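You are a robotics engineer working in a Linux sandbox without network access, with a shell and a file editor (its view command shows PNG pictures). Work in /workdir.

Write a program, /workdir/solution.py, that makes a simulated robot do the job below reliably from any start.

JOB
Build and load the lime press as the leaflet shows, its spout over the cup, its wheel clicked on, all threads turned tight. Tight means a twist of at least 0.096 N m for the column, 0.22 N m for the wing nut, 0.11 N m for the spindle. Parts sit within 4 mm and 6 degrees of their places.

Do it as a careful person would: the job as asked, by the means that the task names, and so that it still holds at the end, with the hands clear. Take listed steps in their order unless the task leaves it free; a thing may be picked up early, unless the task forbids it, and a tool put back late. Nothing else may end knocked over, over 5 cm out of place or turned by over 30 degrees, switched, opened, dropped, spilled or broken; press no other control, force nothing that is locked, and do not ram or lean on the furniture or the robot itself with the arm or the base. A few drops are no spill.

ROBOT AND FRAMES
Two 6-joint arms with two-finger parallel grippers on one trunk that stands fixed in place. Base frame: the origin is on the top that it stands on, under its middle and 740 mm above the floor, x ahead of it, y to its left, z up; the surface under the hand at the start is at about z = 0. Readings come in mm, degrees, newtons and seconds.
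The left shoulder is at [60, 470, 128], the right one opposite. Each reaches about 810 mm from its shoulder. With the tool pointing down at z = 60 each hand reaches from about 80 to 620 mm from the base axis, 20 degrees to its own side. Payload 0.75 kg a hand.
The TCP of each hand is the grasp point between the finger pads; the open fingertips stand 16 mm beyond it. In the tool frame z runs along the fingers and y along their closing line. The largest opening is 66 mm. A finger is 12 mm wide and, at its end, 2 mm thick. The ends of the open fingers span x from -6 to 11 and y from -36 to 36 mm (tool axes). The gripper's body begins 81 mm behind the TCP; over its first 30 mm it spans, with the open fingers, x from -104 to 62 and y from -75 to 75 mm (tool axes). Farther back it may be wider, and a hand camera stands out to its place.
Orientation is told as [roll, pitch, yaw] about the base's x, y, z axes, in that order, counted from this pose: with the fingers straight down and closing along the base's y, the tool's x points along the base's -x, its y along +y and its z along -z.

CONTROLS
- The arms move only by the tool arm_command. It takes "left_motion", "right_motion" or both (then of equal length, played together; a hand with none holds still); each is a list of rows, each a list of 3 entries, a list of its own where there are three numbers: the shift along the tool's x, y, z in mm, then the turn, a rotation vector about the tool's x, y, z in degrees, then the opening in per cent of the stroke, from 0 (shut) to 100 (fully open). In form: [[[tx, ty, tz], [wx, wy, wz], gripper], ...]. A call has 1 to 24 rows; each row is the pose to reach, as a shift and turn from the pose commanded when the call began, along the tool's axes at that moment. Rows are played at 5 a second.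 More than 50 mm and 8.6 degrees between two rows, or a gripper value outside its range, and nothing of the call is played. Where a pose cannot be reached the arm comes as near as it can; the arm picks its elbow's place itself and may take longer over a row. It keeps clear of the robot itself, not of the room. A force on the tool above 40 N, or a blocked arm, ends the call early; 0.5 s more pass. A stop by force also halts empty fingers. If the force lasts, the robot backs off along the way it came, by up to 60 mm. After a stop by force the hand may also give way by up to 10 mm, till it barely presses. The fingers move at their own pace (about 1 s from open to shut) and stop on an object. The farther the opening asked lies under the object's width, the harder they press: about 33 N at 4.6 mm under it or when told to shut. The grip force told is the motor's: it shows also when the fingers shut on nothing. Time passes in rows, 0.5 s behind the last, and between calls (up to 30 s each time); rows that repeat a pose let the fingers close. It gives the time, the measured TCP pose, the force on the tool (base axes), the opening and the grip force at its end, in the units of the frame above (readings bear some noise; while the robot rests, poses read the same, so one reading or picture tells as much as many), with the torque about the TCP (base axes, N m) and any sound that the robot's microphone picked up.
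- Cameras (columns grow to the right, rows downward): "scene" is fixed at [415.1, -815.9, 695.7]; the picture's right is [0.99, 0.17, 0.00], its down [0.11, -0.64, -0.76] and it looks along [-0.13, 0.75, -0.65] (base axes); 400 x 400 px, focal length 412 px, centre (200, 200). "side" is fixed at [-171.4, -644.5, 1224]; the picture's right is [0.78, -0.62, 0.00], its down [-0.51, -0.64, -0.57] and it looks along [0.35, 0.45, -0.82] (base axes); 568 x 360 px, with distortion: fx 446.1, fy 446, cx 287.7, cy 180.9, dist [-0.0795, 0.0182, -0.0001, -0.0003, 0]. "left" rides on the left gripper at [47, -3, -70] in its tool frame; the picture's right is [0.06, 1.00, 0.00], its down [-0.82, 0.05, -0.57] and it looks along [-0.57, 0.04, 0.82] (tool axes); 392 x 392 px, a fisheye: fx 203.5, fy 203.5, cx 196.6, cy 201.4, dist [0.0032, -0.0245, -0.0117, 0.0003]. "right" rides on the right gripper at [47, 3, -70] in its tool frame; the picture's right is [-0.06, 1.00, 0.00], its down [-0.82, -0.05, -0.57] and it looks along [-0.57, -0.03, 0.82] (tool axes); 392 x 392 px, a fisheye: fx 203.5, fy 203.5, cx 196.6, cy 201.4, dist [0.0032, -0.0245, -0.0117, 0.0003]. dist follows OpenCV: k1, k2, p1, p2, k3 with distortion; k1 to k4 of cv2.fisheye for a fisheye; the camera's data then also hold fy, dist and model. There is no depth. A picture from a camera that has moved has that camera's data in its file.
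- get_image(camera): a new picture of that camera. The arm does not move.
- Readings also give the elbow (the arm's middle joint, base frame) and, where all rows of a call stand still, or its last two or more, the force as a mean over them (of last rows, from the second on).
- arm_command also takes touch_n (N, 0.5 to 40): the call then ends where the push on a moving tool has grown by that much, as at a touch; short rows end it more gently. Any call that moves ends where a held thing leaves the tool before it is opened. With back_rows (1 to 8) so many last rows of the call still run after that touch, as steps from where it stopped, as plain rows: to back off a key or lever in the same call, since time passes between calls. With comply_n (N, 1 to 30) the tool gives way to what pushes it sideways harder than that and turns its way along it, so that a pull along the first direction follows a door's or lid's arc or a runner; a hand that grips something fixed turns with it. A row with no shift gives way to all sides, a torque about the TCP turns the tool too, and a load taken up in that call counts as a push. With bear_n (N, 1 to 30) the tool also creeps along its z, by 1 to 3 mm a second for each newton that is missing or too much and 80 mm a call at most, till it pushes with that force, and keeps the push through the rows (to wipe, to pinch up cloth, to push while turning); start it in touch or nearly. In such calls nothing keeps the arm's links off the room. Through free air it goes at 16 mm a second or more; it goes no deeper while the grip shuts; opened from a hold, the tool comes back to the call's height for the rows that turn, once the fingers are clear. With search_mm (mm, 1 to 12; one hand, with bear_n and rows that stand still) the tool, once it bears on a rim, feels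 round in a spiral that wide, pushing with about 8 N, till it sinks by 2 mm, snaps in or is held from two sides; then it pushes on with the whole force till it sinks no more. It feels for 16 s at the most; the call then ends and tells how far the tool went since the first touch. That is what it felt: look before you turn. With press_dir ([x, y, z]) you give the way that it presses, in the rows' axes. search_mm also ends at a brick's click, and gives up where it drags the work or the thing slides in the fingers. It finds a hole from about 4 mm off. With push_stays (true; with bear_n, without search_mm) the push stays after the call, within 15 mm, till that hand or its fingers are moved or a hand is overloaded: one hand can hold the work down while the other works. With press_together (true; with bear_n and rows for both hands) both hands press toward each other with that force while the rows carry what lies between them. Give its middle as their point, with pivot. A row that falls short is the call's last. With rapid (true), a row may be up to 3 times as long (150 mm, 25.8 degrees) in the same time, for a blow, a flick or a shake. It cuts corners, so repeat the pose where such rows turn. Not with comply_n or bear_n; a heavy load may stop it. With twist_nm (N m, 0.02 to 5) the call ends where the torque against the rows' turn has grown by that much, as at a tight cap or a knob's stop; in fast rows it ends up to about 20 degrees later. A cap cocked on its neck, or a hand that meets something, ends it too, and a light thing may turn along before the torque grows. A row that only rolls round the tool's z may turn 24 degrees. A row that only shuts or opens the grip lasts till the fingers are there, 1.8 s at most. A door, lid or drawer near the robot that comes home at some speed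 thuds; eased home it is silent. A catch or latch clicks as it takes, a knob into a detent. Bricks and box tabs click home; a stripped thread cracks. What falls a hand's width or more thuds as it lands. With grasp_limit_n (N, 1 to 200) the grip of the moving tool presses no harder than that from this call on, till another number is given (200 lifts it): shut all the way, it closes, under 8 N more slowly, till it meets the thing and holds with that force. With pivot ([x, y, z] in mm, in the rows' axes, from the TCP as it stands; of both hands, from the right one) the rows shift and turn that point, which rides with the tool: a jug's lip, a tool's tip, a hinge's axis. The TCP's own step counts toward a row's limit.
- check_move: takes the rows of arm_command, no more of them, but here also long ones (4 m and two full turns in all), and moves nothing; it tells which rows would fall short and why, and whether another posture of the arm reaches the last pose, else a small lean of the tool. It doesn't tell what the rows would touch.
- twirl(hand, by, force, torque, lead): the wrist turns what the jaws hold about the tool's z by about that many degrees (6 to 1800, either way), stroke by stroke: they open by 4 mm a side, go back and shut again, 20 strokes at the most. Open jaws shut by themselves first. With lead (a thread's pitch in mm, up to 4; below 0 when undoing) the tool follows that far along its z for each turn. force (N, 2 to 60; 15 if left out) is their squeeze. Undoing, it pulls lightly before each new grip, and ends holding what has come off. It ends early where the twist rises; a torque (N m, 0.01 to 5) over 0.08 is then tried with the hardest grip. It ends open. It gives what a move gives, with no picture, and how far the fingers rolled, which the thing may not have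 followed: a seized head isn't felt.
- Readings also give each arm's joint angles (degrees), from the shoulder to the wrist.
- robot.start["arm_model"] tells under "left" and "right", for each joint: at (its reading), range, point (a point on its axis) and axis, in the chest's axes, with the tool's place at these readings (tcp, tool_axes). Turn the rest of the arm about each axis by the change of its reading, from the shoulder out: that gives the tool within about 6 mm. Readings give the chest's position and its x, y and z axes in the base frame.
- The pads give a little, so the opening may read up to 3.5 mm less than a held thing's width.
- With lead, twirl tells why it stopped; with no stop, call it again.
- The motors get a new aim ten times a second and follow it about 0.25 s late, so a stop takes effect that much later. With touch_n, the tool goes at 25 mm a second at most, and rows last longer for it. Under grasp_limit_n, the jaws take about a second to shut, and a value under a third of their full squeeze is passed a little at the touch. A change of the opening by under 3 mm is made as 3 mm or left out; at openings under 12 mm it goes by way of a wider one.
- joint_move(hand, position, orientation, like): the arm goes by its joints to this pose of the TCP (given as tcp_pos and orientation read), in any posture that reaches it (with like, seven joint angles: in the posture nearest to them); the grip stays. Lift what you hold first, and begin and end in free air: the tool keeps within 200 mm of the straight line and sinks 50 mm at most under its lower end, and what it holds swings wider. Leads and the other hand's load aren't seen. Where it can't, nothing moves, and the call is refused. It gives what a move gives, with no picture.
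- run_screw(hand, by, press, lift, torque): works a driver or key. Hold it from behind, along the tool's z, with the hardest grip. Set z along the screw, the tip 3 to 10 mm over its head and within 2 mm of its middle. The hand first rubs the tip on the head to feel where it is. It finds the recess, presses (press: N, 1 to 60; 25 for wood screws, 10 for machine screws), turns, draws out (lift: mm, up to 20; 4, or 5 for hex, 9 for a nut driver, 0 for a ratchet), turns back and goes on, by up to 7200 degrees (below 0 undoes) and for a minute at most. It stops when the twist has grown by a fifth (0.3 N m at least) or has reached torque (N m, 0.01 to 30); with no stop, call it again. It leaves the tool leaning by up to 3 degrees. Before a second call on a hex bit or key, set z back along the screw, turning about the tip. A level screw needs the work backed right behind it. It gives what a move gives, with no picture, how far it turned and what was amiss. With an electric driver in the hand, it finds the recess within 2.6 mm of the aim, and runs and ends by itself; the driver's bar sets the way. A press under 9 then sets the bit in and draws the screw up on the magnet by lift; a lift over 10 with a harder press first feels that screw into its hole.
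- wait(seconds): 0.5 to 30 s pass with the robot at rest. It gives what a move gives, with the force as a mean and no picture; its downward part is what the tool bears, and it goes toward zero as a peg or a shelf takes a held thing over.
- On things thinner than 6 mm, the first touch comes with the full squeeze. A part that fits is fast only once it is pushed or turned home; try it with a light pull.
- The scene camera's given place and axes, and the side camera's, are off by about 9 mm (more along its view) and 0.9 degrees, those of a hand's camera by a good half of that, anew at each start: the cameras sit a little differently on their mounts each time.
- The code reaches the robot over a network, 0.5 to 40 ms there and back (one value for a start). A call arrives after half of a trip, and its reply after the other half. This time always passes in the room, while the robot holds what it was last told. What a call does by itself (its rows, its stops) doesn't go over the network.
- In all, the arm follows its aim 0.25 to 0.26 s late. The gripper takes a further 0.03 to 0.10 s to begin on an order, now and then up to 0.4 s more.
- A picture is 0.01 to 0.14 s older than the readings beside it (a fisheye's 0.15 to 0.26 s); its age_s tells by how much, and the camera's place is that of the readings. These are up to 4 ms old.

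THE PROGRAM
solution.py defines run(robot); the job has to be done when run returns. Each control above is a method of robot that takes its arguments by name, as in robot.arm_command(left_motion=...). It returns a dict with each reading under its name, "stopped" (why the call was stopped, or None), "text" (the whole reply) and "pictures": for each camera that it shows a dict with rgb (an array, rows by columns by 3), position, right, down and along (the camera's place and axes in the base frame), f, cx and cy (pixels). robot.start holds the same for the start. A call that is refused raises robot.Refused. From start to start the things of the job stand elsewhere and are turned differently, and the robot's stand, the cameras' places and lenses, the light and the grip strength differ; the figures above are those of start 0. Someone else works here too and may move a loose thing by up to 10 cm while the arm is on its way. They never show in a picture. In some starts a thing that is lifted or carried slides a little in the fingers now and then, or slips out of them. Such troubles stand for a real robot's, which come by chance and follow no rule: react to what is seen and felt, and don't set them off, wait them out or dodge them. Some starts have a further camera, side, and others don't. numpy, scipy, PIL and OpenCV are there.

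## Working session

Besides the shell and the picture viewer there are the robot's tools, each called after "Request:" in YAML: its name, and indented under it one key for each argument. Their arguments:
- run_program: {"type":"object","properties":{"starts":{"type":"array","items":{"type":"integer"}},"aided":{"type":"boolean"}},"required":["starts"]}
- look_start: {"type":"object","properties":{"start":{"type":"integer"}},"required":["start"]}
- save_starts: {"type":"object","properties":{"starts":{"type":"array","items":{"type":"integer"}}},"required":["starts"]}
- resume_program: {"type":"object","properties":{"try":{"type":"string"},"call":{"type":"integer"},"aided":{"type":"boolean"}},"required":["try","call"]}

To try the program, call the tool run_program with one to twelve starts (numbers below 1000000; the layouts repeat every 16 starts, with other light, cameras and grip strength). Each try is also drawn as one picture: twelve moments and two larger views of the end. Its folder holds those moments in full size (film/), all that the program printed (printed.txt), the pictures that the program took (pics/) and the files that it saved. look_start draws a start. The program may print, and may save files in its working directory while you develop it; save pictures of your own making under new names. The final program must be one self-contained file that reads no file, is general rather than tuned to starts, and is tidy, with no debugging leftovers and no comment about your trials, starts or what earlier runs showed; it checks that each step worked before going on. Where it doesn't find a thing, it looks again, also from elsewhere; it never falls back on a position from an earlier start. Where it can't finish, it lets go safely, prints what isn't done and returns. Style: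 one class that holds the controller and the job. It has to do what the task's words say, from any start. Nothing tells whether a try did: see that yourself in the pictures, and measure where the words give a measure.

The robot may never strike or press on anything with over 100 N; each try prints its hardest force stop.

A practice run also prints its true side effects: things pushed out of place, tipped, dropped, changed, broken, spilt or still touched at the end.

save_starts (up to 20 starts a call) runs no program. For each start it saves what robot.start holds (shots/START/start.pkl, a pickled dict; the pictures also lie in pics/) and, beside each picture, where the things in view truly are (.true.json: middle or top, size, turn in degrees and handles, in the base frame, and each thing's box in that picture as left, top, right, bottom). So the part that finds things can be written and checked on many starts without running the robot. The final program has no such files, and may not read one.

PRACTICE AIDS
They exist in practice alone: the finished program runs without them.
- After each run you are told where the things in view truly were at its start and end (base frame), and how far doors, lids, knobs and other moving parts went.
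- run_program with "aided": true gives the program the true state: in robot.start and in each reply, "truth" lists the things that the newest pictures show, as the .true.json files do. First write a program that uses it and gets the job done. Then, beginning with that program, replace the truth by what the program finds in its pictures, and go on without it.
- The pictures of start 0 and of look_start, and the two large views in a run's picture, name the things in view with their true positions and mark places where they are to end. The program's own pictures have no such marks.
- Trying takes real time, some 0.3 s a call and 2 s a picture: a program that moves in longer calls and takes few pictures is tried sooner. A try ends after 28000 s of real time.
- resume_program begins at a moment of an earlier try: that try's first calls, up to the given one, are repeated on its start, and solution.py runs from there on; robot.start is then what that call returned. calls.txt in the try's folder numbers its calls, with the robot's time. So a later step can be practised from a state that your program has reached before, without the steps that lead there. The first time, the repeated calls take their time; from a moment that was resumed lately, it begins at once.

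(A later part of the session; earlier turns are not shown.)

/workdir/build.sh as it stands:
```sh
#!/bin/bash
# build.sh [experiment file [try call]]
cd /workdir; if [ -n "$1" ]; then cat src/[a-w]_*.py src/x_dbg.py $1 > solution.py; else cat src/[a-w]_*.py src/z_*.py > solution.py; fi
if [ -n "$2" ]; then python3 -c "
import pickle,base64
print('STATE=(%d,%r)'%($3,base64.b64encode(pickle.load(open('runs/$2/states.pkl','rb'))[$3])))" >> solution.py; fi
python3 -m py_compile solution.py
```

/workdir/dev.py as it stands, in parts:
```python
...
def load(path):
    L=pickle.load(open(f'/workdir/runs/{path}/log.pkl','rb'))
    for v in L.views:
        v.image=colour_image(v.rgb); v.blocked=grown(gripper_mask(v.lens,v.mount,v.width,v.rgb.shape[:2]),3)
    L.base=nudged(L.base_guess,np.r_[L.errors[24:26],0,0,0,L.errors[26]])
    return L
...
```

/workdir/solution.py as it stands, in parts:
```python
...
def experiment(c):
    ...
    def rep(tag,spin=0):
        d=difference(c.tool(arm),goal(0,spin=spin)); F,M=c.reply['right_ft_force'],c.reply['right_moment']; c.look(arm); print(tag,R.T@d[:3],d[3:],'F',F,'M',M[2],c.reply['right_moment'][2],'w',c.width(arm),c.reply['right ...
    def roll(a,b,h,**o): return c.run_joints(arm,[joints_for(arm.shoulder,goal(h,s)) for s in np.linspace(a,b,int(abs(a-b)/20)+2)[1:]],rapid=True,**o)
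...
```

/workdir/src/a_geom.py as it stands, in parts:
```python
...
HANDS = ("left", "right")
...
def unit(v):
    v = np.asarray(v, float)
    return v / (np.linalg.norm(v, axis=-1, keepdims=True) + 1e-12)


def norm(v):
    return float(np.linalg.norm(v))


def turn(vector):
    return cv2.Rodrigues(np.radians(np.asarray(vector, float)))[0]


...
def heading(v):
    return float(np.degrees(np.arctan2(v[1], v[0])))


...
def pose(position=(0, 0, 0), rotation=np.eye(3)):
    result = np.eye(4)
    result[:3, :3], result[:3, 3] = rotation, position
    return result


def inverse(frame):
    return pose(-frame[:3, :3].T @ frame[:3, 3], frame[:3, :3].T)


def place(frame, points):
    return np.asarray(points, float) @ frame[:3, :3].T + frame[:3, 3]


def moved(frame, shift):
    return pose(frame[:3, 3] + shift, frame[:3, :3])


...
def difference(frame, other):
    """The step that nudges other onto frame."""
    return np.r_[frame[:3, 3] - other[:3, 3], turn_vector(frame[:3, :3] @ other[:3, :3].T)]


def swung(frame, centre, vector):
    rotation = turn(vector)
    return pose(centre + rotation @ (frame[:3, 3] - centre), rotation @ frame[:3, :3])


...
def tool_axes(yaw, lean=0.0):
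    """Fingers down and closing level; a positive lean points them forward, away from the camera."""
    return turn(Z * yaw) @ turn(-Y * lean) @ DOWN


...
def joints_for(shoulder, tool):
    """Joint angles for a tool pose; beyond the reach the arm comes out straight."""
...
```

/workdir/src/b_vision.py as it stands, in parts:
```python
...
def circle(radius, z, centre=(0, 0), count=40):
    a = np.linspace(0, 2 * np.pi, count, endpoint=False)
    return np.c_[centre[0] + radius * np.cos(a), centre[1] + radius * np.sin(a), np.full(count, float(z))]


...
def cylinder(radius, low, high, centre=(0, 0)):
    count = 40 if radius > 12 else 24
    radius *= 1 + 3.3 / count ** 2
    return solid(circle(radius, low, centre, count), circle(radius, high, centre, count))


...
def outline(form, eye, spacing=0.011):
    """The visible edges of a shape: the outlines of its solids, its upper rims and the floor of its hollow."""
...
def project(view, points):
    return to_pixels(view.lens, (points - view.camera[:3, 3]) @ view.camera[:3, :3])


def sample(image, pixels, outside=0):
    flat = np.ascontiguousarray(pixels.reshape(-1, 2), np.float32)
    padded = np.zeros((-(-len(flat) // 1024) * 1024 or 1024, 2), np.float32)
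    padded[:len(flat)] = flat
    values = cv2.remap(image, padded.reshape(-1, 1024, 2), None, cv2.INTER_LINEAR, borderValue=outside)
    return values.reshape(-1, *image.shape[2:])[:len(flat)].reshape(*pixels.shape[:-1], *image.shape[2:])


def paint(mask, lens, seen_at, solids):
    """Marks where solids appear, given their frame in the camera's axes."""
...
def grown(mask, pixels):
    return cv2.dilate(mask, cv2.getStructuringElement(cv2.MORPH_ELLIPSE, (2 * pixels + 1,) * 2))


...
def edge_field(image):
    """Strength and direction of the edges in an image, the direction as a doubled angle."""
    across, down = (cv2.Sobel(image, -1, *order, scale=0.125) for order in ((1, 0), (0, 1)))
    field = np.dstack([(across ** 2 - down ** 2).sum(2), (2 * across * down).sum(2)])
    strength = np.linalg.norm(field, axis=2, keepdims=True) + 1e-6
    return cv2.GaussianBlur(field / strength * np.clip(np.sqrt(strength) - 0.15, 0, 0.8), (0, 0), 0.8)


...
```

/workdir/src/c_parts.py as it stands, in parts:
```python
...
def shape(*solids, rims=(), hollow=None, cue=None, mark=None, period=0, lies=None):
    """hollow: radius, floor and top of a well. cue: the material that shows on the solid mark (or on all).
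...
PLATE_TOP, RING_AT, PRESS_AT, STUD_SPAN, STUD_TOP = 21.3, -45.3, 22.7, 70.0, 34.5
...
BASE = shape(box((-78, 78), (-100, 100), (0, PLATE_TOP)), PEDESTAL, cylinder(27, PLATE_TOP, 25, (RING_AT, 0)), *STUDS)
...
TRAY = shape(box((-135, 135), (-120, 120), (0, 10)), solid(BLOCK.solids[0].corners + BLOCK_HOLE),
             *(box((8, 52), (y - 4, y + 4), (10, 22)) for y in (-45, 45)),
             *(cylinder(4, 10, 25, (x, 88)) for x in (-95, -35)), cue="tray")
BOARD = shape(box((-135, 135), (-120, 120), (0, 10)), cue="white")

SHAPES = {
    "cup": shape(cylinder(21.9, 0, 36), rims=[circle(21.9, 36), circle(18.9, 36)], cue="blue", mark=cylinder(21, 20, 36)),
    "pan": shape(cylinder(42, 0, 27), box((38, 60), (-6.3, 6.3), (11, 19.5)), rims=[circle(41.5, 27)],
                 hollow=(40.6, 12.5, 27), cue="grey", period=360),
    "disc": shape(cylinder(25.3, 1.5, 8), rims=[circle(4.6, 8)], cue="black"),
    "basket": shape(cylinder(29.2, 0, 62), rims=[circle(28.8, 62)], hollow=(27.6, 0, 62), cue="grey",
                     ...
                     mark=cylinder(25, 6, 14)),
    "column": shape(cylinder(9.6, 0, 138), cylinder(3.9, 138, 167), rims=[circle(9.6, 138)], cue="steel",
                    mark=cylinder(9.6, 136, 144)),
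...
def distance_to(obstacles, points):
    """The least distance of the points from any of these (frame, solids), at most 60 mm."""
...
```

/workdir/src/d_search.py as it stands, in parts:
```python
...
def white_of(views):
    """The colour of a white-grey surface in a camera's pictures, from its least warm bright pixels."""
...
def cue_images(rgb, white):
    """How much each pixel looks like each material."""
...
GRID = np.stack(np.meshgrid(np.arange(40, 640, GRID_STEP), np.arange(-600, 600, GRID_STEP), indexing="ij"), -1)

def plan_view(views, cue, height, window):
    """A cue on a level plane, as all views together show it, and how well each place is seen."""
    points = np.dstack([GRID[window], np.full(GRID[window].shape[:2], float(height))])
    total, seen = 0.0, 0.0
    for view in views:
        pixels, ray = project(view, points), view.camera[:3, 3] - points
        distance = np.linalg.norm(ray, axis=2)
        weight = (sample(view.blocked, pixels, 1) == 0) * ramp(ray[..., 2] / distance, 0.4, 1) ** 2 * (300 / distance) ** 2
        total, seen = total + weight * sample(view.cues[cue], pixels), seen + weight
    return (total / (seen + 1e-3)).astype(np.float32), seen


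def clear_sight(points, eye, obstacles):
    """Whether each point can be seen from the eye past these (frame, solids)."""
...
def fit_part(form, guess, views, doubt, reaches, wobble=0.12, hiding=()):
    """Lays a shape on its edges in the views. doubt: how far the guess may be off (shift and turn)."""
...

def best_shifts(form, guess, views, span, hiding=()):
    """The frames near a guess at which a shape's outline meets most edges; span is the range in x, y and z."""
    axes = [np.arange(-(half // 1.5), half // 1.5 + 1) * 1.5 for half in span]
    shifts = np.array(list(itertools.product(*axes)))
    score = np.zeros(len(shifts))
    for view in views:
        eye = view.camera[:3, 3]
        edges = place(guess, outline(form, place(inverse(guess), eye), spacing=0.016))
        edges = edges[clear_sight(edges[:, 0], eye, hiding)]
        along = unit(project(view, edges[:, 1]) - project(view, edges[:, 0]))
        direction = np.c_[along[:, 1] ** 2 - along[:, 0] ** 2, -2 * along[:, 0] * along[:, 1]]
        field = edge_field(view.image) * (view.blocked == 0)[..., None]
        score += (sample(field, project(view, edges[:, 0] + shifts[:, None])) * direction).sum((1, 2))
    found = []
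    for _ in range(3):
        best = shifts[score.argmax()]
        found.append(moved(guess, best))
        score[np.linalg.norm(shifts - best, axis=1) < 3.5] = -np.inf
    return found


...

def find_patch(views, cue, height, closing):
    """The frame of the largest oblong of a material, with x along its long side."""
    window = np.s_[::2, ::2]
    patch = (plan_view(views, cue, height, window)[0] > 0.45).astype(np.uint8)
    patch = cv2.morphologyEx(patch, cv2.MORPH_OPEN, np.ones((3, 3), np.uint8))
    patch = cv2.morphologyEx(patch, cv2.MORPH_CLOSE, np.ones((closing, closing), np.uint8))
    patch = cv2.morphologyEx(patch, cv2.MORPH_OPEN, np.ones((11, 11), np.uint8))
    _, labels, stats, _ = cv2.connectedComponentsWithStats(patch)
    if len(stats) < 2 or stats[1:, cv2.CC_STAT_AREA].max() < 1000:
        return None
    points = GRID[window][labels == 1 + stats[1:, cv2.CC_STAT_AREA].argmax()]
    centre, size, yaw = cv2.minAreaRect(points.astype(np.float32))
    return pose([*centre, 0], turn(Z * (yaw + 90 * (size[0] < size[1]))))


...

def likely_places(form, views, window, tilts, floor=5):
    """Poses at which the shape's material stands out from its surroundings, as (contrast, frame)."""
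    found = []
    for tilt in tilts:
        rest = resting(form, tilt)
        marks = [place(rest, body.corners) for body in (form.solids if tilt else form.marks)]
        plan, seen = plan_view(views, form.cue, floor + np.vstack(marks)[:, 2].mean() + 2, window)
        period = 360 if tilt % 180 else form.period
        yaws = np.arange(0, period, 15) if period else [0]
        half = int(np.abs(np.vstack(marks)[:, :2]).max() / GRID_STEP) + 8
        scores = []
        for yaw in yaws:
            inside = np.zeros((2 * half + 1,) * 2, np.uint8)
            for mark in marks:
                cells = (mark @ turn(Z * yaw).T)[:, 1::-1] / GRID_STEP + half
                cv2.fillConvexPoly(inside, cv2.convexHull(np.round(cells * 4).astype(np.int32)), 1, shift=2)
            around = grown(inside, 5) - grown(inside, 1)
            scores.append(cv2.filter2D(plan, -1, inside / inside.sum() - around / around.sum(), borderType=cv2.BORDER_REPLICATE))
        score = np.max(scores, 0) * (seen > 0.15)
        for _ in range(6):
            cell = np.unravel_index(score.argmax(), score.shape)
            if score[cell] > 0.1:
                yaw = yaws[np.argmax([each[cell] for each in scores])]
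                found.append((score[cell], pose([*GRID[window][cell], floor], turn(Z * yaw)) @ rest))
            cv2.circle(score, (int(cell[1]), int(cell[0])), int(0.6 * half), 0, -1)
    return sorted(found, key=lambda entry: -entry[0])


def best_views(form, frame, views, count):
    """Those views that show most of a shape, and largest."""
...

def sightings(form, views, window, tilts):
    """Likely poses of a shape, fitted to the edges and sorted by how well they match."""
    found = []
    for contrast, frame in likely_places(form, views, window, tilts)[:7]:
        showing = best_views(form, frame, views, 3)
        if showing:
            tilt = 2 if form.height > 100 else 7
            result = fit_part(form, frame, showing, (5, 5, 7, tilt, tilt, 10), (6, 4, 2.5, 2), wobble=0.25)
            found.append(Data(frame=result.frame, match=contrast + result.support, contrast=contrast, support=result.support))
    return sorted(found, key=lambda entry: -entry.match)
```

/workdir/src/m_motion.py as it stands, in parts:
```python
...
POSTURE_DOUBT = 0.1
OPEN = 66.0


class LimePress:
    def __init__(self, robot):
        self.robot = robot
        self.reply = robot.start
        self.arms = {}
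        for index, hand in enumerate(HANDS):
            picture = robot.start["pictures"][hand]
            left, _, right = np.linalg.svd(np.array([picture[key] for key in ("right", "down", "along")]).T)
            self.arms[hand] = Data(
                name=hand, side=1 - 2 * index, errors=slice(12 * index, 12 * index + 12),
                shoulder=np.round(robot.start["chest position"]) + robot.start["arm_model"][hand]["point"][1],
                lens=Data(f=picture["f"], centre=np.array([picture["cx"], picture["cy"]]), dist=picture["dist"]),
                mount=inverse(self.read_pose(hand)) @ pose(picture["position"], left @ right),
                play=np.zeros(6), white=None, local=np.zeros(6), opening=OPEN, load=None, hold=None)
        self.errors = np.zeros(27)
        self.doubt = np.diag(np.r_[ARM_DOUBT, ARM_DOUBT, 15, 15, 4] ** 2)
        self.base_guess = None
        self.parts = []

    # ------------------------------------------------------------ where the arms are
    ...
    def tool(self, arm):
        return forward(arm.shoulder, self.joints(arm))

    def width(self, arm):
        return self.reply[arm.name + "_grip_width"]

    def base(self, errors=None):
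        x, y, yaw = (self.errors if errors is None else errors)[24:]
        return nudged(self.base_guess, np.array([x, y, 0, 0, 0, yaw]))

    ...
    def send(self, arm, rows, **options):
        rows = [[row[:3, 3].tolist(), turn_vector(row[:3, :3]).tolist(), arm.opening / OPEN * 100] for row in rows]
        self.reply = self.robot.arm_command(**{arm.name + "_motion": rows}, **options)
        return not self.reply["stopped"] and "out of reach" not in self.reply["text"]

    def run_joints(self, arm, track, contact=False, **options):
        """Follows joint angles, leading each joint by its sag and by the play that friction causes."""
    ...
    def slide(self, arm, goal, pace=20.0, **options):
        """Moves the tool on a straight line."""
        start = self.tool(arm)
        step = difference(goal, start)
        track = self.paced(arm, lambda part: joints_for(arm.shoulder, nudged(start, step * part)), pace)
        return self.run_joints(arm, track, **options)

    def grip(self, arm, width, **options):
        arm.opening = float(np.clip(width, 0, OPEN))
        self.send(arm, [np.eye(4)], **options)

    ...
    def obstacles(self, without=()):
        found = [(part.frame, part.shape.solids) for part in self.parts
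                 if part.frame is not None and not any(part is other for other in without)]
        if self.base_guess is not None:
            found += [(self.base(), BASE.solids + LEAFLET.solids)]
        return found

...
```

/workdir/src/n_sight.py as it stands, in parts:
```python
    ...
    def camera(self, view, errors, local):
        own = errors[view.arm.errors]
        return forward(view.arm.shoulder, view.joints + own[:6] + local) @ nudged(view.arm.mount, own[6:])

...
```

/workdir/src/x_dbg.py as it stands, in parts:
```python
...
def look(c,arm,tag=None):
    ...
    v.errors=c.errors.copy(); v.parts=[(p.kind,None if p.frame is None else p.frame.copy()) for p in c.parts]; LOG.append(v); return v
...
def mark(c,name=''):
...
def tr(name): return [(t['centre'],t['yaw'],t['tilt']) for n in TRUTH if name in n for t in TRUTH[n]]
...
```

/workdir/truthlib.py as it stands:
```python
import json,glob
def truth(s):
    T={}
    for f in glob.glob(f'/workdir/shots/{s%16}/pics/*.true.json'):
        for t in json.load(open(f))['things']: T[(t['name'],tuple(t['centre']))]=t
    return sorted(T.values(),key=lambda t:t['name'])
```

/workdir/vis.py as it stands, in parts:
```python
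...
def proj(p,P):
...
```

```bash
cd /workdir; cut -c1-210 runs/017_start0/printed.txt | head -7
```

```text
(0, 0, 12) [ -1.2   0.3 -10.4] [-0.4  0.3  0.2] F [0.0, 4.3, -2.9] M 0.05 0.02 w 18.2 9.6 ([327.0, -101.0, 106.0], 174.0, 0) ([305.0, -31.0, 30.0], -90.0)
(0, -120, 12) [ -0.2   1.  -10.9] [0.  0.1 0.4] F [1.4, 3.3, -0.6] M 0.07 0.07 w 18.2 9.4 ([327.0, -101.0, 106.0], 55.0, 0) ([305.0, -31.0, 30.0], -90.0)
(1, 0, 12) [  0.1   0.6 -11.8] [ 0.  -0.1  0.2] F [-1.5, -1.9, -7.4] M 0.07 0.07 w 18.2 9.4 ([327.0, -101.0, 105.0], -66.0, 0) ([305.0, -31.0, 30.0], -90.0)
(1, -120, 12) [ -0.8  -0.3 -11.7] [-0.3  0.2  0.2] F [-2.4, -3.6, -8.7] M 0.08 0.06 w 18.4 10.0 ([327.0, -101.0, 105.0], 173.0, 0) ([305.0, -31.0, 30.0], -90.0)
(2, 0, 12) [  0.2   0.5 -12.3] [-0.6 -0.   0.5] F [-1.3, -2.3, 0.2] M 0.04 0.0 w 18.4 9.5 ([327.0, -101.0, 105.0], 54.0, 0) ([305.0, -31.0, 30.0], -90.0)
(2, -120, 12) [ -0.8  -0.1 -12.5] [-0.5  0.2  0.3] F [1.0, 3.2, 0.1] M 0.05 0.07 w 18.4 10.1 ([327.0, -101.0, 104.0], -66.0, 0) ([305.0, -31.0, 30.0], -90.0)
== mark 172 t=182 
```

```bash
cd /workdir
cat > ex.py <<'E'
def experiment(c):
    np.set_printoptions(precision=1); arm=c.arms['right']; part=arm.load
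    S=place(c.base(),[PRESS_AT,-STUD_SPAN,STUD_TOP]); az=heading(S-arm.shoulder); R=turn(Z*az)
    def goal(h,spin=0): return pose(S+R@[-.5,0,h]+Z*125,tool_axes(az+spin,0))
    def rep(tag,spin=0):
        d=difference(c.tool(arm),goal(0,spin=spin)); F,M=c.reply['right_ft_force'],c.reply['right_moment']; c.look(arm); print(tag,R.T@d[:3],d[5].round(1),'M',M[2],c.reply['right_moment'][2],'w',c.width(arm),[t for t in tr('column') if t[0][0]<400][0][:2],tr('base')[0][:2]); return d[5]
    def roll(a,b,h,n=20,**o): return c.run_joints(arm,[joints_for(arm.shoulder,goal(h,s)) for s in np.linspace(a,b,int(abs(a-b)/n)+2)[1:]],rapid=True,**o)
    h=-14
    roll(-120,120,h); c.grip(arm,0,grasp_limit_n=14)
    roll(120,-150,h,twist_nm=0.06); s=rep('stop'); c.grip(arm,30); roll(s,0,h); c.grip(arm,0,grasp_limit_n=200); rep('grip'); mark(c)
    for i in range(22):
        c.send(arm,[pose(rotation=turn(Z*3))]); rep(i)
E
./build.sh ex.py 017_start0 190
```

```text
(no output)
```

Request:
resume_program:
  try: "017_start0"
  call: 190
  aided: true

```text
start 0: the program ran to its end; ended at 260 s after 76 calls; force stops 0; side effects: press column1 is still touched; picture: runs/018_start0/film.png
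truly, at the start (base frame, mm): red press base middle [306.0, -30.0, 30.0], turned -90.0 degrees; blue juice cup middle [201.0, 385.0, 18.0], turned -132.0 degrees; juice pan middle [424.0, 347.0, 21.0], turned -123.0 degrees; black drain disc middle [278.0, 328.0, 14.0], turned -166.0 degrees; steel basket middle [445.0, 132.0, 41.0], turned 180.0 degrees; lime slice middle [122.0, 271.0, 6.0], turned -13.0 degrees; lime slice middle [226.0, 148.0, 16.0], turned 130.0 degrees; wooden plunger middle [313.0, 165.0, 38.0], turned -90.0 degrees; red crossbar middle [349.0, -286.0, 31.0], turned -89.0 degrees; washer middle [282.0, -199.0, 22.0], turned -89.0 degrees; washer middle [222.0, -200.0, 22.0], turned -89.0 degrees; column middle [418.0, -201.0, 94.0], turned -89.0 degrees; wing nut middle [387.0, -327.0, 18.0], turned 55.0 degrees; column middle [418.0, -260.0, 94.0], turned -89.0 degrees; wing nut middle [192.0, -387.0, 18.0], turned -53.0 degrees; spindle middle [544.0, -387.0, 12.0], turned -58.0 degrees
truly, at the end (base frame, mm): red press base middle [305.0, -31.0, 30.0], turned -90.0 degrees; blue juice cup middle [201.0, 385.0, 18.0], turned -132.0 degrees; juice pan middle [424.0, 347.0, 21.0], turned -123.0 degrees; black drain disc middle [278.0, 328.0, 14.0], turned -166.0 degrees; steel basket middle [445.0, 132.0, 41.0], turned 180.0 degrees; lime slice middle [122.0, 271.0, 6.0], turned -13.0 degrees; lime slice middle [226.0, 148.0, 16.0], turned 130.0 degrees; wooden plunger middle [313.0, 165.0, 38.0], turned -90.0 degrees; red crossbar middle [349.0, -286.0, 31.0], turned -89.0 degrees; washer middle [282.0, -199.0, 22.0], turned -89.0 degrees; washer middle [222.0, -200.0, 22.0], turned -89.0 degrees; column middle [418.0, -201.0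, 94.0], turned -89.0 degrees; wing nut middle [387.0, -327.0, 18.0], turned 55.0 degrees; column middle [327.0, -101.0, 102.0], turned -69.0 degrees; wing nut middle [192.0, -387.0, 18.0], turned -53.0 degrees; spindle middle [544.0, -387.0, 12.0], turned -58.0 degrees
.0) ([305.0, -31.0, 30.0], -90.0)
grip [ 0.8  0.3 -9.7] 0.3 M -0.07 -0.06 w 17.9 ([327.0, -101.0, 102.0], -55.0) ([305.0, -31.0, 30.0], -90.0)
== mark 200 t=221 
0 [ 0.5  0.3 -9.8] -1.9 M 0.12 0.12 w 17.9 ([327.0, -101.0, 102.0], -55.0) ([305.0, -31.0, 30.0], -90.0)
1 [-0.2  0.3 -9.8] -4.8 M 0.15 0.14 w 17.9 ([327.0, -101.0, 102.0], -55.0) ([305.0, -31.0, 30.0], -90.0)
2 [-0.3  0.3 -9.9] -7.9 M 0.17 0.18 w 17.9 ([327.0, -101.0, 102.0], -57.0) ([305.0, -31.0, 30.0], -90.0)
3 [-0.3  0.3 -9.8] -10.7 M 0.16 0.2 w 17.9 ([327.0, -101.0, 102.0], -59.0) ([305.0, -31.0, 30.0], -90.0)
4 [-0.3  0.3 -9.8] -13.5 M 0.21 0.21 w 17.9 ([327.0, -101.0, 102.0], -61.0) ([305.0, -31.0, 30.0], -90.0)
5 [-0.4  0.2 -9.8] -16.7 M 0.23 0.23 w 17.9 ([327.0, -101.0, 102.0], -64.0) ([305.0, -31.0, 30.0], -90.0)
6 [-0.5  0.2 -9.8] -19.5 M 0.23 0.17 w 17.9 ([327.0, -101.0, 102.0], -66.0) ([305.0, -31.0, 30.0], -90.0)
7 [-0.4  0.4 -9.8] -22.6 M 0.21 0.16 w 17.9 ([327.0, -101.0, 102.0], -68.0) ([305.0, -31.0, 30.0], -90.0)
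8 [-0.7  0.3 -9.7] -25.5 M 0.26 0.27 w 17.9 ([327.0, -101.0, 102.0], -69.0) ([305.0, -31.0, 30.0], -90.0)
9 [-0.3  0.3 -9.8] -28.5 M 0.26 0.19 w 17.9 ([327.0, -101.0, 102.0], -69.0) ([305.0, -31.0, 30.0], -90.0)
10 [-0.9  0.4 -9.6] -31.8 M 0.23 0.16 w 17.9 ([327.0, -101.0, 102.0], -69.0) ([305.0, -31.0, 30.0], -90.0)
11 [-0.5  0.2 -9.7] -34.8 M 0.18 0.16 w 17.9 ([327.0, -101.0, 102.0], -69.0) ([305.0, -31.0, 30.0], -90.0)
12 [-0.9  0.4 -9.6] -37.9 M 0.14 0.08 w 17.9 ([327.0, -101.0, 102.0], -69.0) ([305.0, -31.0, 30.0], -90.0)
13 [-0.9  0.4 -9.6] -40.6 M 0.16 0.14 w 17.9 ([327.0, -101.0, 102.0], -69.0) ([305.0, -31.0, 30.0], -90.0)
14 [-0.7  0.2 -9.5] -43.6 M 0.21 0.2 w 17.9 ([327.0, -101.0, 102.0], -69.0) ([305.0, -31.0, 30.0], -90.0)
15 [-0.6  0.1 -9.5] -46.7 M 0.28 0.27 w 17.9 ([327.0, -101.0, 102.0], -69.0) ([305.0, -31.0, 30.0], -90.0)
16 [-0.5  0.  -9.5] -49.5 M 0.26 0.26 w 17.9 ([327.0, -101.0, 102.0], -69.0) ([305.0, -31.0, 30.0], -90.0)
17 [-0.6 -0.1 -9.3] -52.5 M 0.25 0.23 w 17.9 ([327.0, -101.0, 102.0], -69.0) ([305.0, -31.0, 30.0], -90.0)
18 [-0.3 -0.2 -9.3] -55.9 M 0.2 0.15 w 17.9 ([327.0, -101.0, 102.0], -69.0) ([305.0, -31.0, 30.0], -90.0)
19 [-0.5 -0.1 -9.2] -58.7 M 0.16 0.16 w 17.9 ([327.0, -101.0, 102.0], -69.0) ([305.0, -31.0, 30.0], -90.0)
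20 [-0.7  0.2 -9.2] -61.8 M 0.16 0.13 w 17.9 ([327.0, -101.0, 102.0], -69.0) ([305.0, -31.0, 30.0], -90.0)
21 [-0.7  0.1 -9.1] -64.7 M 0.16 0.18 w 17.9 ([327.0, -101.0, 102.0], -69.0) ([305.0, -31.0, 30.0], -90.0)
```

```bash
cd /workdir; cut -c1-250 runs/018_start0/printed.txt | head -3
```

```text
  [193 215s] right joints allow a turn about the tool's z of: [60.0, -290.0] / stopped in row 13 (right hand): the torque grew by the amount asked; the commanded pose is now the measured one
stop [ -1.1  -1.1 -15.7] -118.2 M -0.14 -0.13 w 18.2 ([327.0, -101.0, 102.0], -55.0) ([305.0, -31.0, 30.0], -90.0)
grip [ 0.8  0.3 -9.7] 0.3 M -0.07 -0.06 w 17.9 ([327.0, -101.0, 102.0], -55.0) ([305.0, -31.0, 30.0], -90.0)
```

```bash
cd /workdir; cat t9.py; python3 - <<'E'
from dev import *
seen=set()
for s in (0,2,3):
  for t in truth(s):
    if (t['name'],t['tilt']>40) not in seen: seen.add((t['name'],t['tilt']>40)); print({k:v for k,v in t.items() if k!='box'})
E
```

```text
from dev import *
KIND={'slice':'lime'}; LEFT=('cup','pan','disc','basket','lime','plunger')
only=sys.argv[1].split(',') if len(sys.argv)>1 else SHAPES
R={k:[] for k in only}
for s in range(12):
    L=load(f'008_start{s}'); T=truth(s); b=[t for t in T if 'base' in t['name']][0]['centre']; off=L.base[:3,3]-[b[0],b[1],0]
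    VV={}
    for h in HANDS:
        V=VV[h]=[v for v in L.views if v.arm.name==h]; w=white_of(V[:4])
        for v in V: v.cues=cue_images(v.rgb,w)
    for k in only:
        if k in('tray','board'):
            V=VV['left' if k=='board' else 'right']; f=TRAY if k=='tray' else BOARD; F=find_patch(V[:4],f.cue,10); F=pose(F[:3,3],turn(Z*wrap(heading(F[:3,0]),180)))
            r=fit_part(f,F,best_views(f,F,V,4),(10,10,1,.2,.2,4),(12,8,4,2.5),.25); R[k].append(f'{s}: {(F[:2,3]-off[:2]).round()} {heading(F[:3,0]):.0f} -> {(r.frame[:2,3]-off[:2]).round()} {heading(r.frame[:3,0]):.0f} {r.support:.2f}'); continue
        f=SHAPES[k]; V=VV['left' if k in LEFT else 'right']; win=np.s_[:,280:] if k in LEFT else np.s_[:,:320]
        S=sightings(f,V,win,{'nut':(0,90),'spindle':(81,)}.get(k,(0,)))
        tr=[np.array(t['centre'])+off for t in T if KIND.get(t['name'].split()[-1],t['name'].split()[-1])==k]; o=[]; used=[]
        for c in S:
            m=place(c.frame,f.middle)
            if any(norm(m-u)<15 for u in used): continue
            used.append(m); d=min([norm(m-t) for t in tr],default=0)
            o.append(f'{c.contrast:.2f}+{c.support:.2f}'+(f'(ok{d:.0f})' if d<14 and tr else f'@{m[0]:.0f},{m[1]:.0f}'))
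        R[k].append(f'{s}: '+' '.join(o[:max(1,len(tr))+1]))
for k in R: print(k.upper(),' | '.join(R[k]))
{'name': 'black drain disc', 'centre': [278.0, 328.0, 14.0], 'size': [51.0, 51.0, 8.0], 'yaw': -166.0, 'tilt': 0, 'foot_top_z': [10.0, 18.0]}
{'name': 'blue juice cup', 'centre': [201.0, 385.0, 18.0], 'size': [44.0, 44.0, 36.0], 'yaw': -132.0, 'tilt': 0, 'foot_top_z': [0.0, 36.0]}
{'name': 'column', 'centre': [418.0, -201.0, 94.0], 'size': [19.0, 19.0, 167.0], 'yaw': -89.0, 'tilt': 0, 'foot_top_z': [10.0, 177.0]}
{'name': 'juice pan', 'centre': [424.0, 347.0, 21.0], 'size': [84.0, 102.0, 27.0], 'yaw': -123.0, 'tilt': 16, 'foot_top_z': [-5.0, 47.0]}
{'name': 'lime slice', 'centre': [122.0, 271.0, 6.0], 'size': [46.0, 46.0, 12.0], 'yaw': -13.0, 'tilt': 0, 'foot_top_z': [0.0, 12.0]}
{'name': 'red crossbar', 'centre': [349.0, -286.0, 31.0], 'size': [176.0, 30.0, 18.0], 'yaw': -89.0, 'tilt': 0, 'foot_top_z': [22.0, 40.0]}
{'name': 'red press base', 'centre': [306.0, -30.0, 30.0], 'size': [200.0, 155.0, 60.0], 'yaw': -90.0, 'tilt': 0, 'foot_top_z': [0.0, 60.0]}
{'name': 'spindle', 'centre': [544.0, -387.0, 12.0], 'size': [28.0, 28.0, 78.0], 'yaw': -58.0, 'tilt': 81, 'foot_top_z': [-13.0, 37.0]}
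{'name': 'steel basket', 'centre': [445.0, 132.0, 41.0], 'size': [59.0, 59.0, 62.0], 'yaw': 180.0, 'tilt': 0, 'foot_top_z': [10.0, 72.0]}
{'name': 'washer', 'centre': [282.0, -199.0, 22.0], 'size': [22.0, 22.0, 3.0], 'yaw': -89.0, 'tilt': 0, 'foot_top_z': [20.0, 23.0]}
{'name': 'wing nut', 'centre': [387.0, -327.0, 18.0], 'size': [39.0, 16.0, 21.0], 'yaw': 55.0, 'tilt': 90, 'foot_top_z': [5.0, 31.0]}
{'name': 'wooden plunger', 'centre': [313.0, 165.0, 38.0], 'size': [51.0, 51.0, 56.0], 'yaw': -90.0, 'tilt': 0, 'foot_top_z': [10.0, 66.0]}
{'name': 'wing nut', 'centre': [282.0, -267.0, 20.0], 'size': [39.0, 16.0, 21.0], 'yaw': -94.0, 'tilt': 0, 'foot_top_z': [10.0, 31.0]}
```

```bash
cd /workdir; python3 - <<'E'
s=open('src/d_search.py').read()
a=s.index("def best_shifts("); b=s.index("def find_patch(")
s=s[:a]+'''def best_shifts(form, guesses, views, span, hiding=(), count=3):
    """The frames near the guesses at which a shape's outline meets most edges; span is the range in x, y, z."""
    axes = [np.arange(-(half // 1.5), half // 1.5 + 1) * 1.5 for half in span]
    shifts = np.array(list(itertools.product(*axes)))
    scores = np.zeros((len(guesses), len(shifts)))
    for view in views:
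        eye, field = view.camera[:3, 3], edge_field(view.image) * (view.blocked == 0)[..., None]
        for guess, score in zip(guesses, scores):
            edges = place(guess, outline(form, place(inverse(guess), eye), spacing=0.016))
            edges = edges[clear_sight(edges[:, 0], eye, hiding)]
            along = unit(project(view, edges[:, 1]) - project(view, edges[:, 0]))
            direction = np.c_[along[:, 1] ** 2 - along[:, 0] ** 2, -2 * along[:, 0] * along[:, 1]]
            met = sample(field, project(view, edges[:, 0] + shifts[:, None])) * direction
            score += met.sum((1, 2)) / (len(edges) + 20)
    found = []
    for _ in range(count):
        guess, shift = np.unravel_index(scores.argmax(), scores.shape)
        found.append(moved(guesses[guess], shifts[shift]))
        scores[guess, np.linalg.norm(shifts - shifts[shift], axis=1) < 3.5] = -np.inf
    return found


def refit(form, guesses, views, span, tilt, hiding=()):
    """The best fit of a shape near any of the guesses; tilt is how far these may be turned out of level."""
    doubt = (2, 2, min(2.0, span[2] + 0.5), tilt, tilt, 6)
    fits = [fit_part(form, frame, views, doubt, (4, 2.5, 2) if tilt < 2 else (6, 4, 2.5, 2), hiding=hiding)
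            for frame in best_shifts(form, guesses, views, span, hiding, 3 if len(guesses) == 1 else 6)]
    return max(fits, key=lambda result: result.support)


def rest_near(form, frame, views, hiding=(), span=9):
    """The pose in which a loose part rests, found anew round an earlier estimate."""
    middle, axis = place(frame, form.middle), frame[:3, 2]
    if abs(axis[2]) < 0.6:
        rolls = (-16, 0, 16) if form.period else (0,)
        guesses = [swung(swung(frame, middle, axis * roll), middle, Z * yaw) for roll in rolls for yaw in range(0, 360, 15)]
        rough = best_shifts(form, guesses, views, (4.5, 4.5, 3), hiding, 4)
        return refit(form, rough + [frame], views, (span, span, 4.5), 6, hiding)
    if form.height > 100:
        return refit(form, [pose(middle - form.middle)], views, (span + 4, span + 4, 1.5), 0.4, hiding)
    level = pose(middle - form.middle, turn(Z * heading(frame[:3, 0])))
    result = refit(form, [frame, level], views, (span, span, 6), 6, hiding)
    if form.period == 360:
        guesses = [result.frame @ pose(rotation=turn(Z * yaw)) for yaw in range(0, 360, 6)]
        result = refit(form, guesses, views, (1.5, 1.5, 1.5), 3, hiding)
    return result


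def colour_match(form, frame, views):
    """How much of a shape's own material the views show inside its outline."""
    values = []
    for view in views:
        inside = paint(np.zeros_like(view.blocked), view.lens, inverse(view.camera) @ frame, form.marks)
        values.append(view.cues[form.cue][(inside > 0) & (view.blocked == 0)])
    values = np.hstack(values)
    return float(values.mean()) if len(values) else 0.0


'''+s[b:]
s=s.replace('''def sightings(form, views, window, tilts):
    """Likely poses of a shape, fitted to the edges and sorted by how well they match."""
    found = []
    for contrast, frame in likely_places(form, views, window, tilts)[:7]:
        showing''','''def sightings(form, views, window, tilts, free):
    """Likely poses of a shape at free places, fitted to the edges and sorted by how well they match."""
    found = []
    places = [entry for entry in likely_places(form, views, window, tilts) if free(place(entry[1], form.middle))]
    for contrast, frame in places[:6]:
        showing''')
s=s.replace("for _ in range(6):\n            cell","for _ in range(14):\n            cell")
s=s.replace("def likely_places(form, views, window, tilts, floor=5):","def likely_places(form, views, window, tilts):")
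s=s.replace("    found = []\n    for tilt in tilts:\n        rest","    found, floor = [], 20 if form.height < 5 else 5\n    for tilt in tilts:\n        rest")
open('src/d_search.py','w').write(s)
s=open('src/c_parts.py').read()
s=s.replace("BOARD = shape(","COLUMN_PLACES = np.array([[100.0, 85.0, 10.0], [100.0, 25.0, 10.0]])\nBOARD = shape(")
s=s.replace('"column": shape(cylinder(9.6, 0, 138), cylinder(3.9, 138, 167), rims=[circle(9.6, 138)]','"column": shape(cylinder(9.6, 0, 140), cylinder(3.9, 140, 167), rims=[circle(9.6, 140)]')
open('src/c_parts.py','w').write(s)
E
cat > src/o_stock.py <<'E'

    # ------------------------------------------------------------ finding the parts

    def take_stock(self, views):
        """Notes where the boards and all parts lie."""
        for kind, form, closing in (("board", BOARD, 4), ("tray", TRAY, 11)):
            patch = find_patch(views, form.cue, 10, closing, self.is_free)
            if patch is not None:
                guesses = [patch @ pose(rotation=turn(Z * yaw)) for yaw in (0, 90, 180, 270)]
                fits = [fit_part(form, guess, best_views(form, guess, views, 4), (10, 10, 0.3, 0.1, 0.1, 4),
                                 (12, 8, 4, 2.5), 0.25) for guess in guesses]
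                self.boards[kind] = Data(frame=max(fits, key=lambda result: result.support).frame, shape=form)
        for kind in STOCK:
            part = Data(kind=kind, shape=SHAPES[kind], frame=None, seat=None, misses=[])
            self.parts.append(part)
            self.spot(part, views)

    def is_free(self, point, part=None):
        """Whether a loose part may lie here: not under the leaflet, within the press or within another part."""
        x, y, _ = place(inverse(self.base()), point)
        others = [(other.frame, other.shape.solids) for other in self.parts if other is not part and other.frame is not None]
        return (not (x > 186 and abs(y) < 212) and distance_to(others + [(self.base(), BASE.solids)], point[None]) > 3
                and all(norm(point[:2] - arm.shoulder[:2]) > 95 for arm in self.arms.values())
                and not (part and any(norm(point - miss) < 15 for miss in part.misses)))

    def spot(self, part, views):
        """Takes the likeliest free place that the views show for a part."""
        form = part.shape
        found = sightings(form, views, np.s_[:, :], (0, form.lies) if form.lies else (0,), lambda point: self.is_free(point, part))
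        frames = [entry.frame for entry in found]
        if part.kind == "column" and "tray" in self.boards:
            stands = [pose(point) for point in place(self.boards["tray"].frame, COLUMN_PLACES)]
            frames = [frame for frame in stands if self.is_free(place(frame, form.middle), part)] + frames
        part.frame = frames[0] if frames else None
        part.found = found
        return part.frame is not None
E
python3 - <<'E'
s=open('/workdir/src/d_search.py').read()
s=s.replace('def find_patch(views, cue, height, closing):','def find_patch(views, cue, height, closing, free=lambda point: True):')
s=s.replace('''    _, labels, stats, _ = cv2.connectedComponentsWithStats(patch)
    if len(stats) < 2 or stats[1:, cv2.CC_STAT_AREA].max() < 1000:
        return None
    points = GRID[window][labels == 1 + stats[1:, cv2.CC_STAT_AREA].argmax()]
''','''    count, labels = cv2.connectedComponents(patch)
    patches = [GRID[window][labels == label] for label in range(1, count)]
    patches = [points for points in patches if len(points) > 1000 and free(np.r_[points.mean(0), height])]
    if not patches:
        return None
    points = max(patches, key=len)
''')
open('/workdir/src/d_search.py','w').write(s)
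s=open('/workdir/src/m_motion.py').read()
s=s.replace("        self.parts = []\n","        self.boards, self.parts = {}, []\n")
s=s.replace("OPEN = 66.0\n",'''OPEN = 66.0
STOCK = ("crossbar", "column", "column", "cup", "lime", "lime", "plunger", "wheel", "disc", "pan", "basket", "nut", "nut",
         "washer", "washer", "spindle")
''')
s=s.replace('''        found = [(part.frame, part.shape.solids) for part in self.parts
''','''        found = [(part.frame, part.shape.solids) for part in [*self.boards.values(), *self.parts]
''')
open('/workdir/src/m_motion.py','w').write(s)
E
cat > off.py <<'E'
from dev import *
for f in sorted(glob.glob('/workdir/src/[m-w]_*.py'))[:1]: exec(compile(''.join(open(g).read() for g in sorted(glob.glob('/workdir/src/[m-w]_*.py'))),'cls','exec'))
KIND={'slice':'lime'}
def kind_of(t): k=t['name'].split()[-1]; return KIND.get(k,k)
def ctl(L,n=14):
    c=LimePress.__new__(LimePress); c.arms={v.arm.name:v.arm for v in L.views}; c.errors=L.errors; c.doubt=L.doubt; c.base_guess=L.base_guess; c.boards={}; c.parts=[]
    for h in HANDS:
        V=[v for v in L.views if v.arm.name==h]; w=white_of(V[:4])
        for v in V: v.cues=cue_images(v.rgb,w)
    return c
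E
cat > t9.py <<'E'
from off import *
for s in map(int,sys.argv[1].split(',')):
    L=load(f'008_start{s}'); T=truth(s); b=[t for t in T if 'base' in t['name']][0]['centre']; off=L.base[:3,3]-[b[0],b[1],0]
    c=ctl(L); t0=time.time(); c.take_stock(L.views[:14]); o=[]
    cb=[t for t in T if 'crossbar' in t['name']][0]
    o.append(str({k:((x.frame[:2,3]-off[:2]).round().tolist(),round(heading(x.frame[:3,0]))) for k,x in c.boards.items()})+str(cb['centre'][:2]))
    for p in c.parts:
        if p.frame is None: o.append(p.kind+' NONE'); continue
        m=place(p.frame,p.shape.middle)-off; tr=[np.array(t['centre']) for t in T if kind_of(t)==p.kind]; d=min([norm(m-t) for t in tr],default=-1)
        o.append(f'{p.kind[:3]}{d:.0f}' if 0<=d<12 else f'{p.kind.upper()}@{m.round()}'+' '.join(f'{e.contrast:.2f}+{e.support:.2f}:{min([norm(place(e.frame,p.shape.middle)-off-t) for t in tr],default=-1):.0f}' for e in p.found[:3]))
    print(s,f'{time.time()-t0:.0f}s',' '.join(o),flush=True)
E
(python3 t9.py 0,1,2,3,4,5 > /tmp/a.txt 2>&1 &  python3 t9.py 6,7,8,9,10,11 > /tmp/b.txt 2>&1; wait); cat /tmp/a.txt /tmp/b.txt
```

```text
0 6s {'board': ([320.0, 226.0], 0), 'tray': ([319.0, -287.0], 1)}[349.0, -286.0] cro7 col0 col2 cup3 lim2 lim2 plu1 WHEEL@[ 453. -413.   14.]0.82+0.92:-1 0.66+0.38:-1 0.20+0.30:-1 dis5 pan6 BASKET@[ 445. -411.   47.]0.41+0.24:543 0.26+0.24:173 0.34+0.16:229 nut7 nut3 was2 was2 spi11
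1 7s {'board': ([370.0, 226.0], 0), 'tray': ([372.0, -285.0], 0)}[401.0, -285.0] cro2 col1 col1 cup2 lim1 lim2 plu1 WHEEL@[ 336. -372.   18.]0.77+1.00:-1 0.70+0.37:-1 0.19+0.24:-1 dis4 pan10 bas7 nut2 nut8 was2 was1 spi4
2 7s {'board': ([321.0, 225.0], -180), 'tray': ([315.0, -290.0], -4)}[346.0, -291.0] cro11 col1 col1 cup3 lim3 lim1 plu2 WHEEL@[ 427. -417.   19.]0.82+0.93:-1 0.67+0.36:-1 0.26+0.25:-1 dis1 PAN@[432. 172.  26.]0.44+0.18:119 0.34+0.27:17 0.24+0.28:20 BASKET@[616. 190.  36.]0.34+0.24:203 0.38+0.20:197 0.38+0.18:579 nut2 nut5 was1 was1 SPINDLE@[199. 135.  21.]0.48+0.33:510 0.53+0.26:674 0.50+0.29:124
3 7s {'board': ([385.0, 265.0], -1), 'tray': ([370.0, -236.0], 0)}[401.0, -235.0] cro3 col2 col2 cup6 lim2 lim5 plu3 WHEEL@[ 302. -344.   18.]0.56+0.91:-1 0.62+0.30:-1 0.18+0.23:-1 dis7 PAN@[511. 322.  20.]0.62+0.47:12 0.40+0.20:109 0.31+0.08:142 bas7 nut8 nut8 was3 was3 spi4
4 7s {'board': ([375.0, 326.0], 179), 'tray': ([359.0, -180.0], -4)}[394.0, -181.0] cro3 col5 col5 cup3 lim3 lim5 plu3 WHEEL@[ 309. -282.   16.]0.75+0.98:-1 0.67+0.35:-1 0.12+0.23:-1 dis7 PAN@[513. 375.  22.]0.71+0.65:15 0.31+0.18:165 0.28+0.16:143 bas6 nut4 nut6 was3 was3 SPINDLE@[537. -69.  22.]0.53+0.30:100 0.47+0.33:137 0.46+0.24:502
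5 7s {'board': ([378.0, 266.0], 176), 'tray': ([368.0, -235.0], -1)}[401.0, -235.0] cro3 col2 col3 cup5 lim3 lim2 plu2 WHEEL@[ 500. -368.   12.]0.82+0.74:-1 0.70+0.33:-1 0.26+0.27:-1 dis4 pan10 bas9 nut5 nut6 was3 was3 spi5
6 7s {'board': ([374.0, 267.0], 1), 'tray': ([370.0, -236.0], 0)}[401.0, -235.0] cro1 col2 col2 cup3 lim2 lim4 plu2 WHEEL@[ 303. -364.   13.]0.69+0.79:-1 0.71+0.37:-1 0.19+0.25:-1 dis4 PAN@[514. 367.  19.]0.76+0.36:16 0.40+0.17:166 0.27+0.13:171 bas8 nut3 nut3 was1 was2 SPINDLE@[540. -79.  18.]0.50+0.32:59 0.46+0.34:62 0.43+0.37:240
7 6s {'board': ([370.0, 177.0], 0), 'tray': ([370.0, -364.0], 4)}[400.0, -361.0] cro1 col1 col0 cup1 lim3 lim2 plu2 WHEEL@[ 340. -447.   19.]0.75+0.96:-1 0.69+0.37:-1 0.40+0.35:-1 dis5 pan5 bas3 nut3 nut6 was2 was2 SPINDLE@[246.  88.  18.]0.46+0.26:540 0.49+0.23:81 0.51+0.16:675
8 7s {'board': ([363.0, 272.0], 1), 'tray': ([381.0, -248.0], -4)}[409.0, -250.0] cro3 col1 col2 cup2 lim2 lim3 plu1 WHEEL@[ 307. -314.   19.]0.61+0.91:-1 0.66+0.36:-1 0.18+0.33:-1 dis7 pan10 bas6 nut6 nut2 was3 was2 spi4
9 7s {'board': ([322.0, 228.0], -2), 'tray': ([317.0, -306.0], 0)}[348.0, -305.0] cro7 col2 col2 cup2 lim1 lim2 plu1 WHEEL@[ 247. -376.   18.]0.64+1.00:-1 0.74+0.37:-1 0.16+0.37:-1 dis1 pan12 bas4 nut4 nut5 was1 was1 SPINDLE@[495.  65.  13.]0.50+0.42:385 0.52+0.32:2 0.50+0.33:66
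10 7s {'board': ([374.0, 179.0], 0), 'tray': ([368.0, -336.0], -1)}[401.0, -335.0] cro4 col3 col4 cup4 lim6 lim3 plu3 WHEEL@[ 493. -455.   16.]0.83+0.95:-1 0.73+0.48:-1 0.23+0.43:-1 dis5 PAN@[519. 228.  22.]0.63+0.54:13 0.45+0.22:137 0.22+0.24:542 bas8 nut4 nut5 was2 was1 SPINDLE@[205. 213.  36.]0.63+0.33:709 0.61+0.31:197 0.51+0.34:249
11 7s {'board': ([373.0, 275.0], 180), 'tray': ([375.0, -254.0], 1)}[406.0, -253.0] cro2 col2 col2 cup2 lim2 lim5 plu2 WHEEL@[ 314. -371.   17.]0.57+0.98:-1 0.73+0.40:-1 0.21+0.23:-1 dis5 PAN@[506. 362.  22.]0.72+0.57:12 0.45+0.20:146 0.27+0.18:119 bas6 nut2 nut3 was1 was1 spi4
```

```bash
cd /workdir; python3 - <<'E'
s=open('src/d_search.py').read()
a=s.index("def sightings(")
s=s[:a]+'''def sightings(form, views, tilts, free, known):
    """Likely poses of a shape at free places, the best match first; known things are left out of the views."""
    masked = []
    for view in views:
        cover = np.zeros_like(view.blocked)
        for frame, solids in known:
            paint(cover, view.lens, inverse(view.camera) @ frame, solids)
        masked.append(Data(**{**vars(view), "blocked": view.blocked | grown(cover, 2)}))
    found = []
    places = [entry for entry in likely_places(form, masked, tilts) if free(place(entry[1], form.middle))]
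    for contrast, frame in places[:8]:
        showing = best_views(form, frame, masked, 3)
        if showing:
            result = refit(form, [frame], showing, (9, 9, 7.5), 2 if form.height > 100 else 7, wobble=0.25)
            found.append(Data(frame=result.frame, match=contrast + 1.5 * result.support, contrast=contrast, support=result.support))
    return sorted(found, key=lambda entry: -entry.match)
'''
s=s.replace("def refit(form, guesses, views, span, tilt, hiding=()):","def refit(form, guesses, views, span, tilt, hiding=(), wobble=0.12):")
s=s.replace("else (6, 4, 2.5, 2), hiding=hiding)","else (6, 4, 2.5, 2), wobble, hiding)")
s=s.replace("def likely_places(form, views, window, tilts):","def likely_places(form, views, tilts):").replace("mean() + 2, window)","mean() + 2)").replace("*GRID[window][cell], floor","*GRID[cell], floor")
s=s.replace("def plan_view(views, cue, height, window):","def plan_view(views, cue, height, window=np.s_[:]):")
open('src/d_search.py','w').write(s)
s=open('src/o_stock.py').read()
s=s.replace('''        found = sightings(form, views, np.s_[:, :], (0, form.lies) if form.lies else (0,), lambda point: self.is_free(point, part))
''','''        known = self.obstacles([part] + [board for kind, board in self.boards.items() if kind == "tray" or form.cue != "steel"])
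        found = sightings(form, views, (0, form.lies) if form.lies else (0,), lambda point: self.is_free(point, part), known)
''')
open('src/o_stock.py','w').write(s)
E
sed -i "s/o.append(f'{p.kind\[:3\]}{d:.0f}' if 0<=d<12 else/o.append(f'{p.kind[:3]}{d:.0f}'+(f'({p.found[0].match-(p.found+p.found)[1].match:.1f})' if p.kind in('pan','basket','spindle') else '') if 0<=d<17 or p.kind=='wheel' else/; s/    o.append(str({k/    (str({k/" t9.py
(python3 t9.py 0,1,2,3,4,5 > /tmp/a.txt 2>&1 &  python3 t9.py 6,7,8,9,10,11 > /tmp/b.txt 2>&1; wait); cat /tmp/a.txt /tmp/b.txt
```

```text
0 18s cro8 col0 col2 cup3 lim2 lim1 plu1 whe-1 dis5 pan5(0.9) bas3(0.8) nut12 nut4 was2 was2 spi5(0.5)
1 18s cro4 col1 col1 cup1 lim1 lim2 plu3 whe-1 dis5 pan12(0.8) bas10(0.5) nut3 nut2 was1 was1 spi4(0.1)
2 18s cro6 col1 col1 cup3 lim2 lim2 plu3 whe-1 dis1 pan14(0.0) bas3(0.3) nut2 nut4 was2 was1 spi3(0.1)
3 17s cro10 col2 col2 cup5 lim2 lim4 plu3 whe-1 dis8 pan12(0.7) bas4(0.5) nut7 nut7 was3 was3 spi7(0.1)
4 17s cro7 col5 col5 cup4 lim3 lim5 plu3 whe-1 dis7 pan16(0.9) bas5(0.4) nut6 nut6 was4 was5 spi9(0.4)
5 16s cro7 col2 col3 cup6 lim2 lim3 plu3 whe-1 dis5 pan10(0.8) bas3(0.6) nut5 nut6 was5 was3 spi4(0.1)
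6 17s cro8 col2 col2 cup3 lim2 lim3 plu2 whe-1 dis4 pan14(0.5) bas3(0.7) nut3 nut3 was1 was1 spi3(0.5)
7 17s cro3 col1 col0 cup2 lim2 lim2 plu2 whe-1 dis5 pan12(0.3) bas3(0.4) nut3 nut3 was2 was3 spi1(0.5)
8 17s cro10 col1 col2 cup2 lim1 lim3 plu3 whe-1 dis5 pan8(0.5) bas5(0.8) nut3 nut2 was2 was2 spi12(0.1)
9 17s cro5 col2 col2 cup4 lim2 lim3 plu1 whe-1 dis3 pan14(0.7) bas4(0.5) nut4 nut4 was1 was2 spi14(0.1)
10 17s cro3 col3 col4 cup3 lim3 lim7 plu3 whe-1 dis5 pan12(0.5) bas4(0.4) nut5 nut7 was2 was2 spi5(0.0)
11 17s cro5 col2 col2 cup3 lim2 lim4 plu2 whe-1 dis5 pan13(0.8) bas3(0.8) nut3 nut3 was1 was2 spi4(0.4)
```

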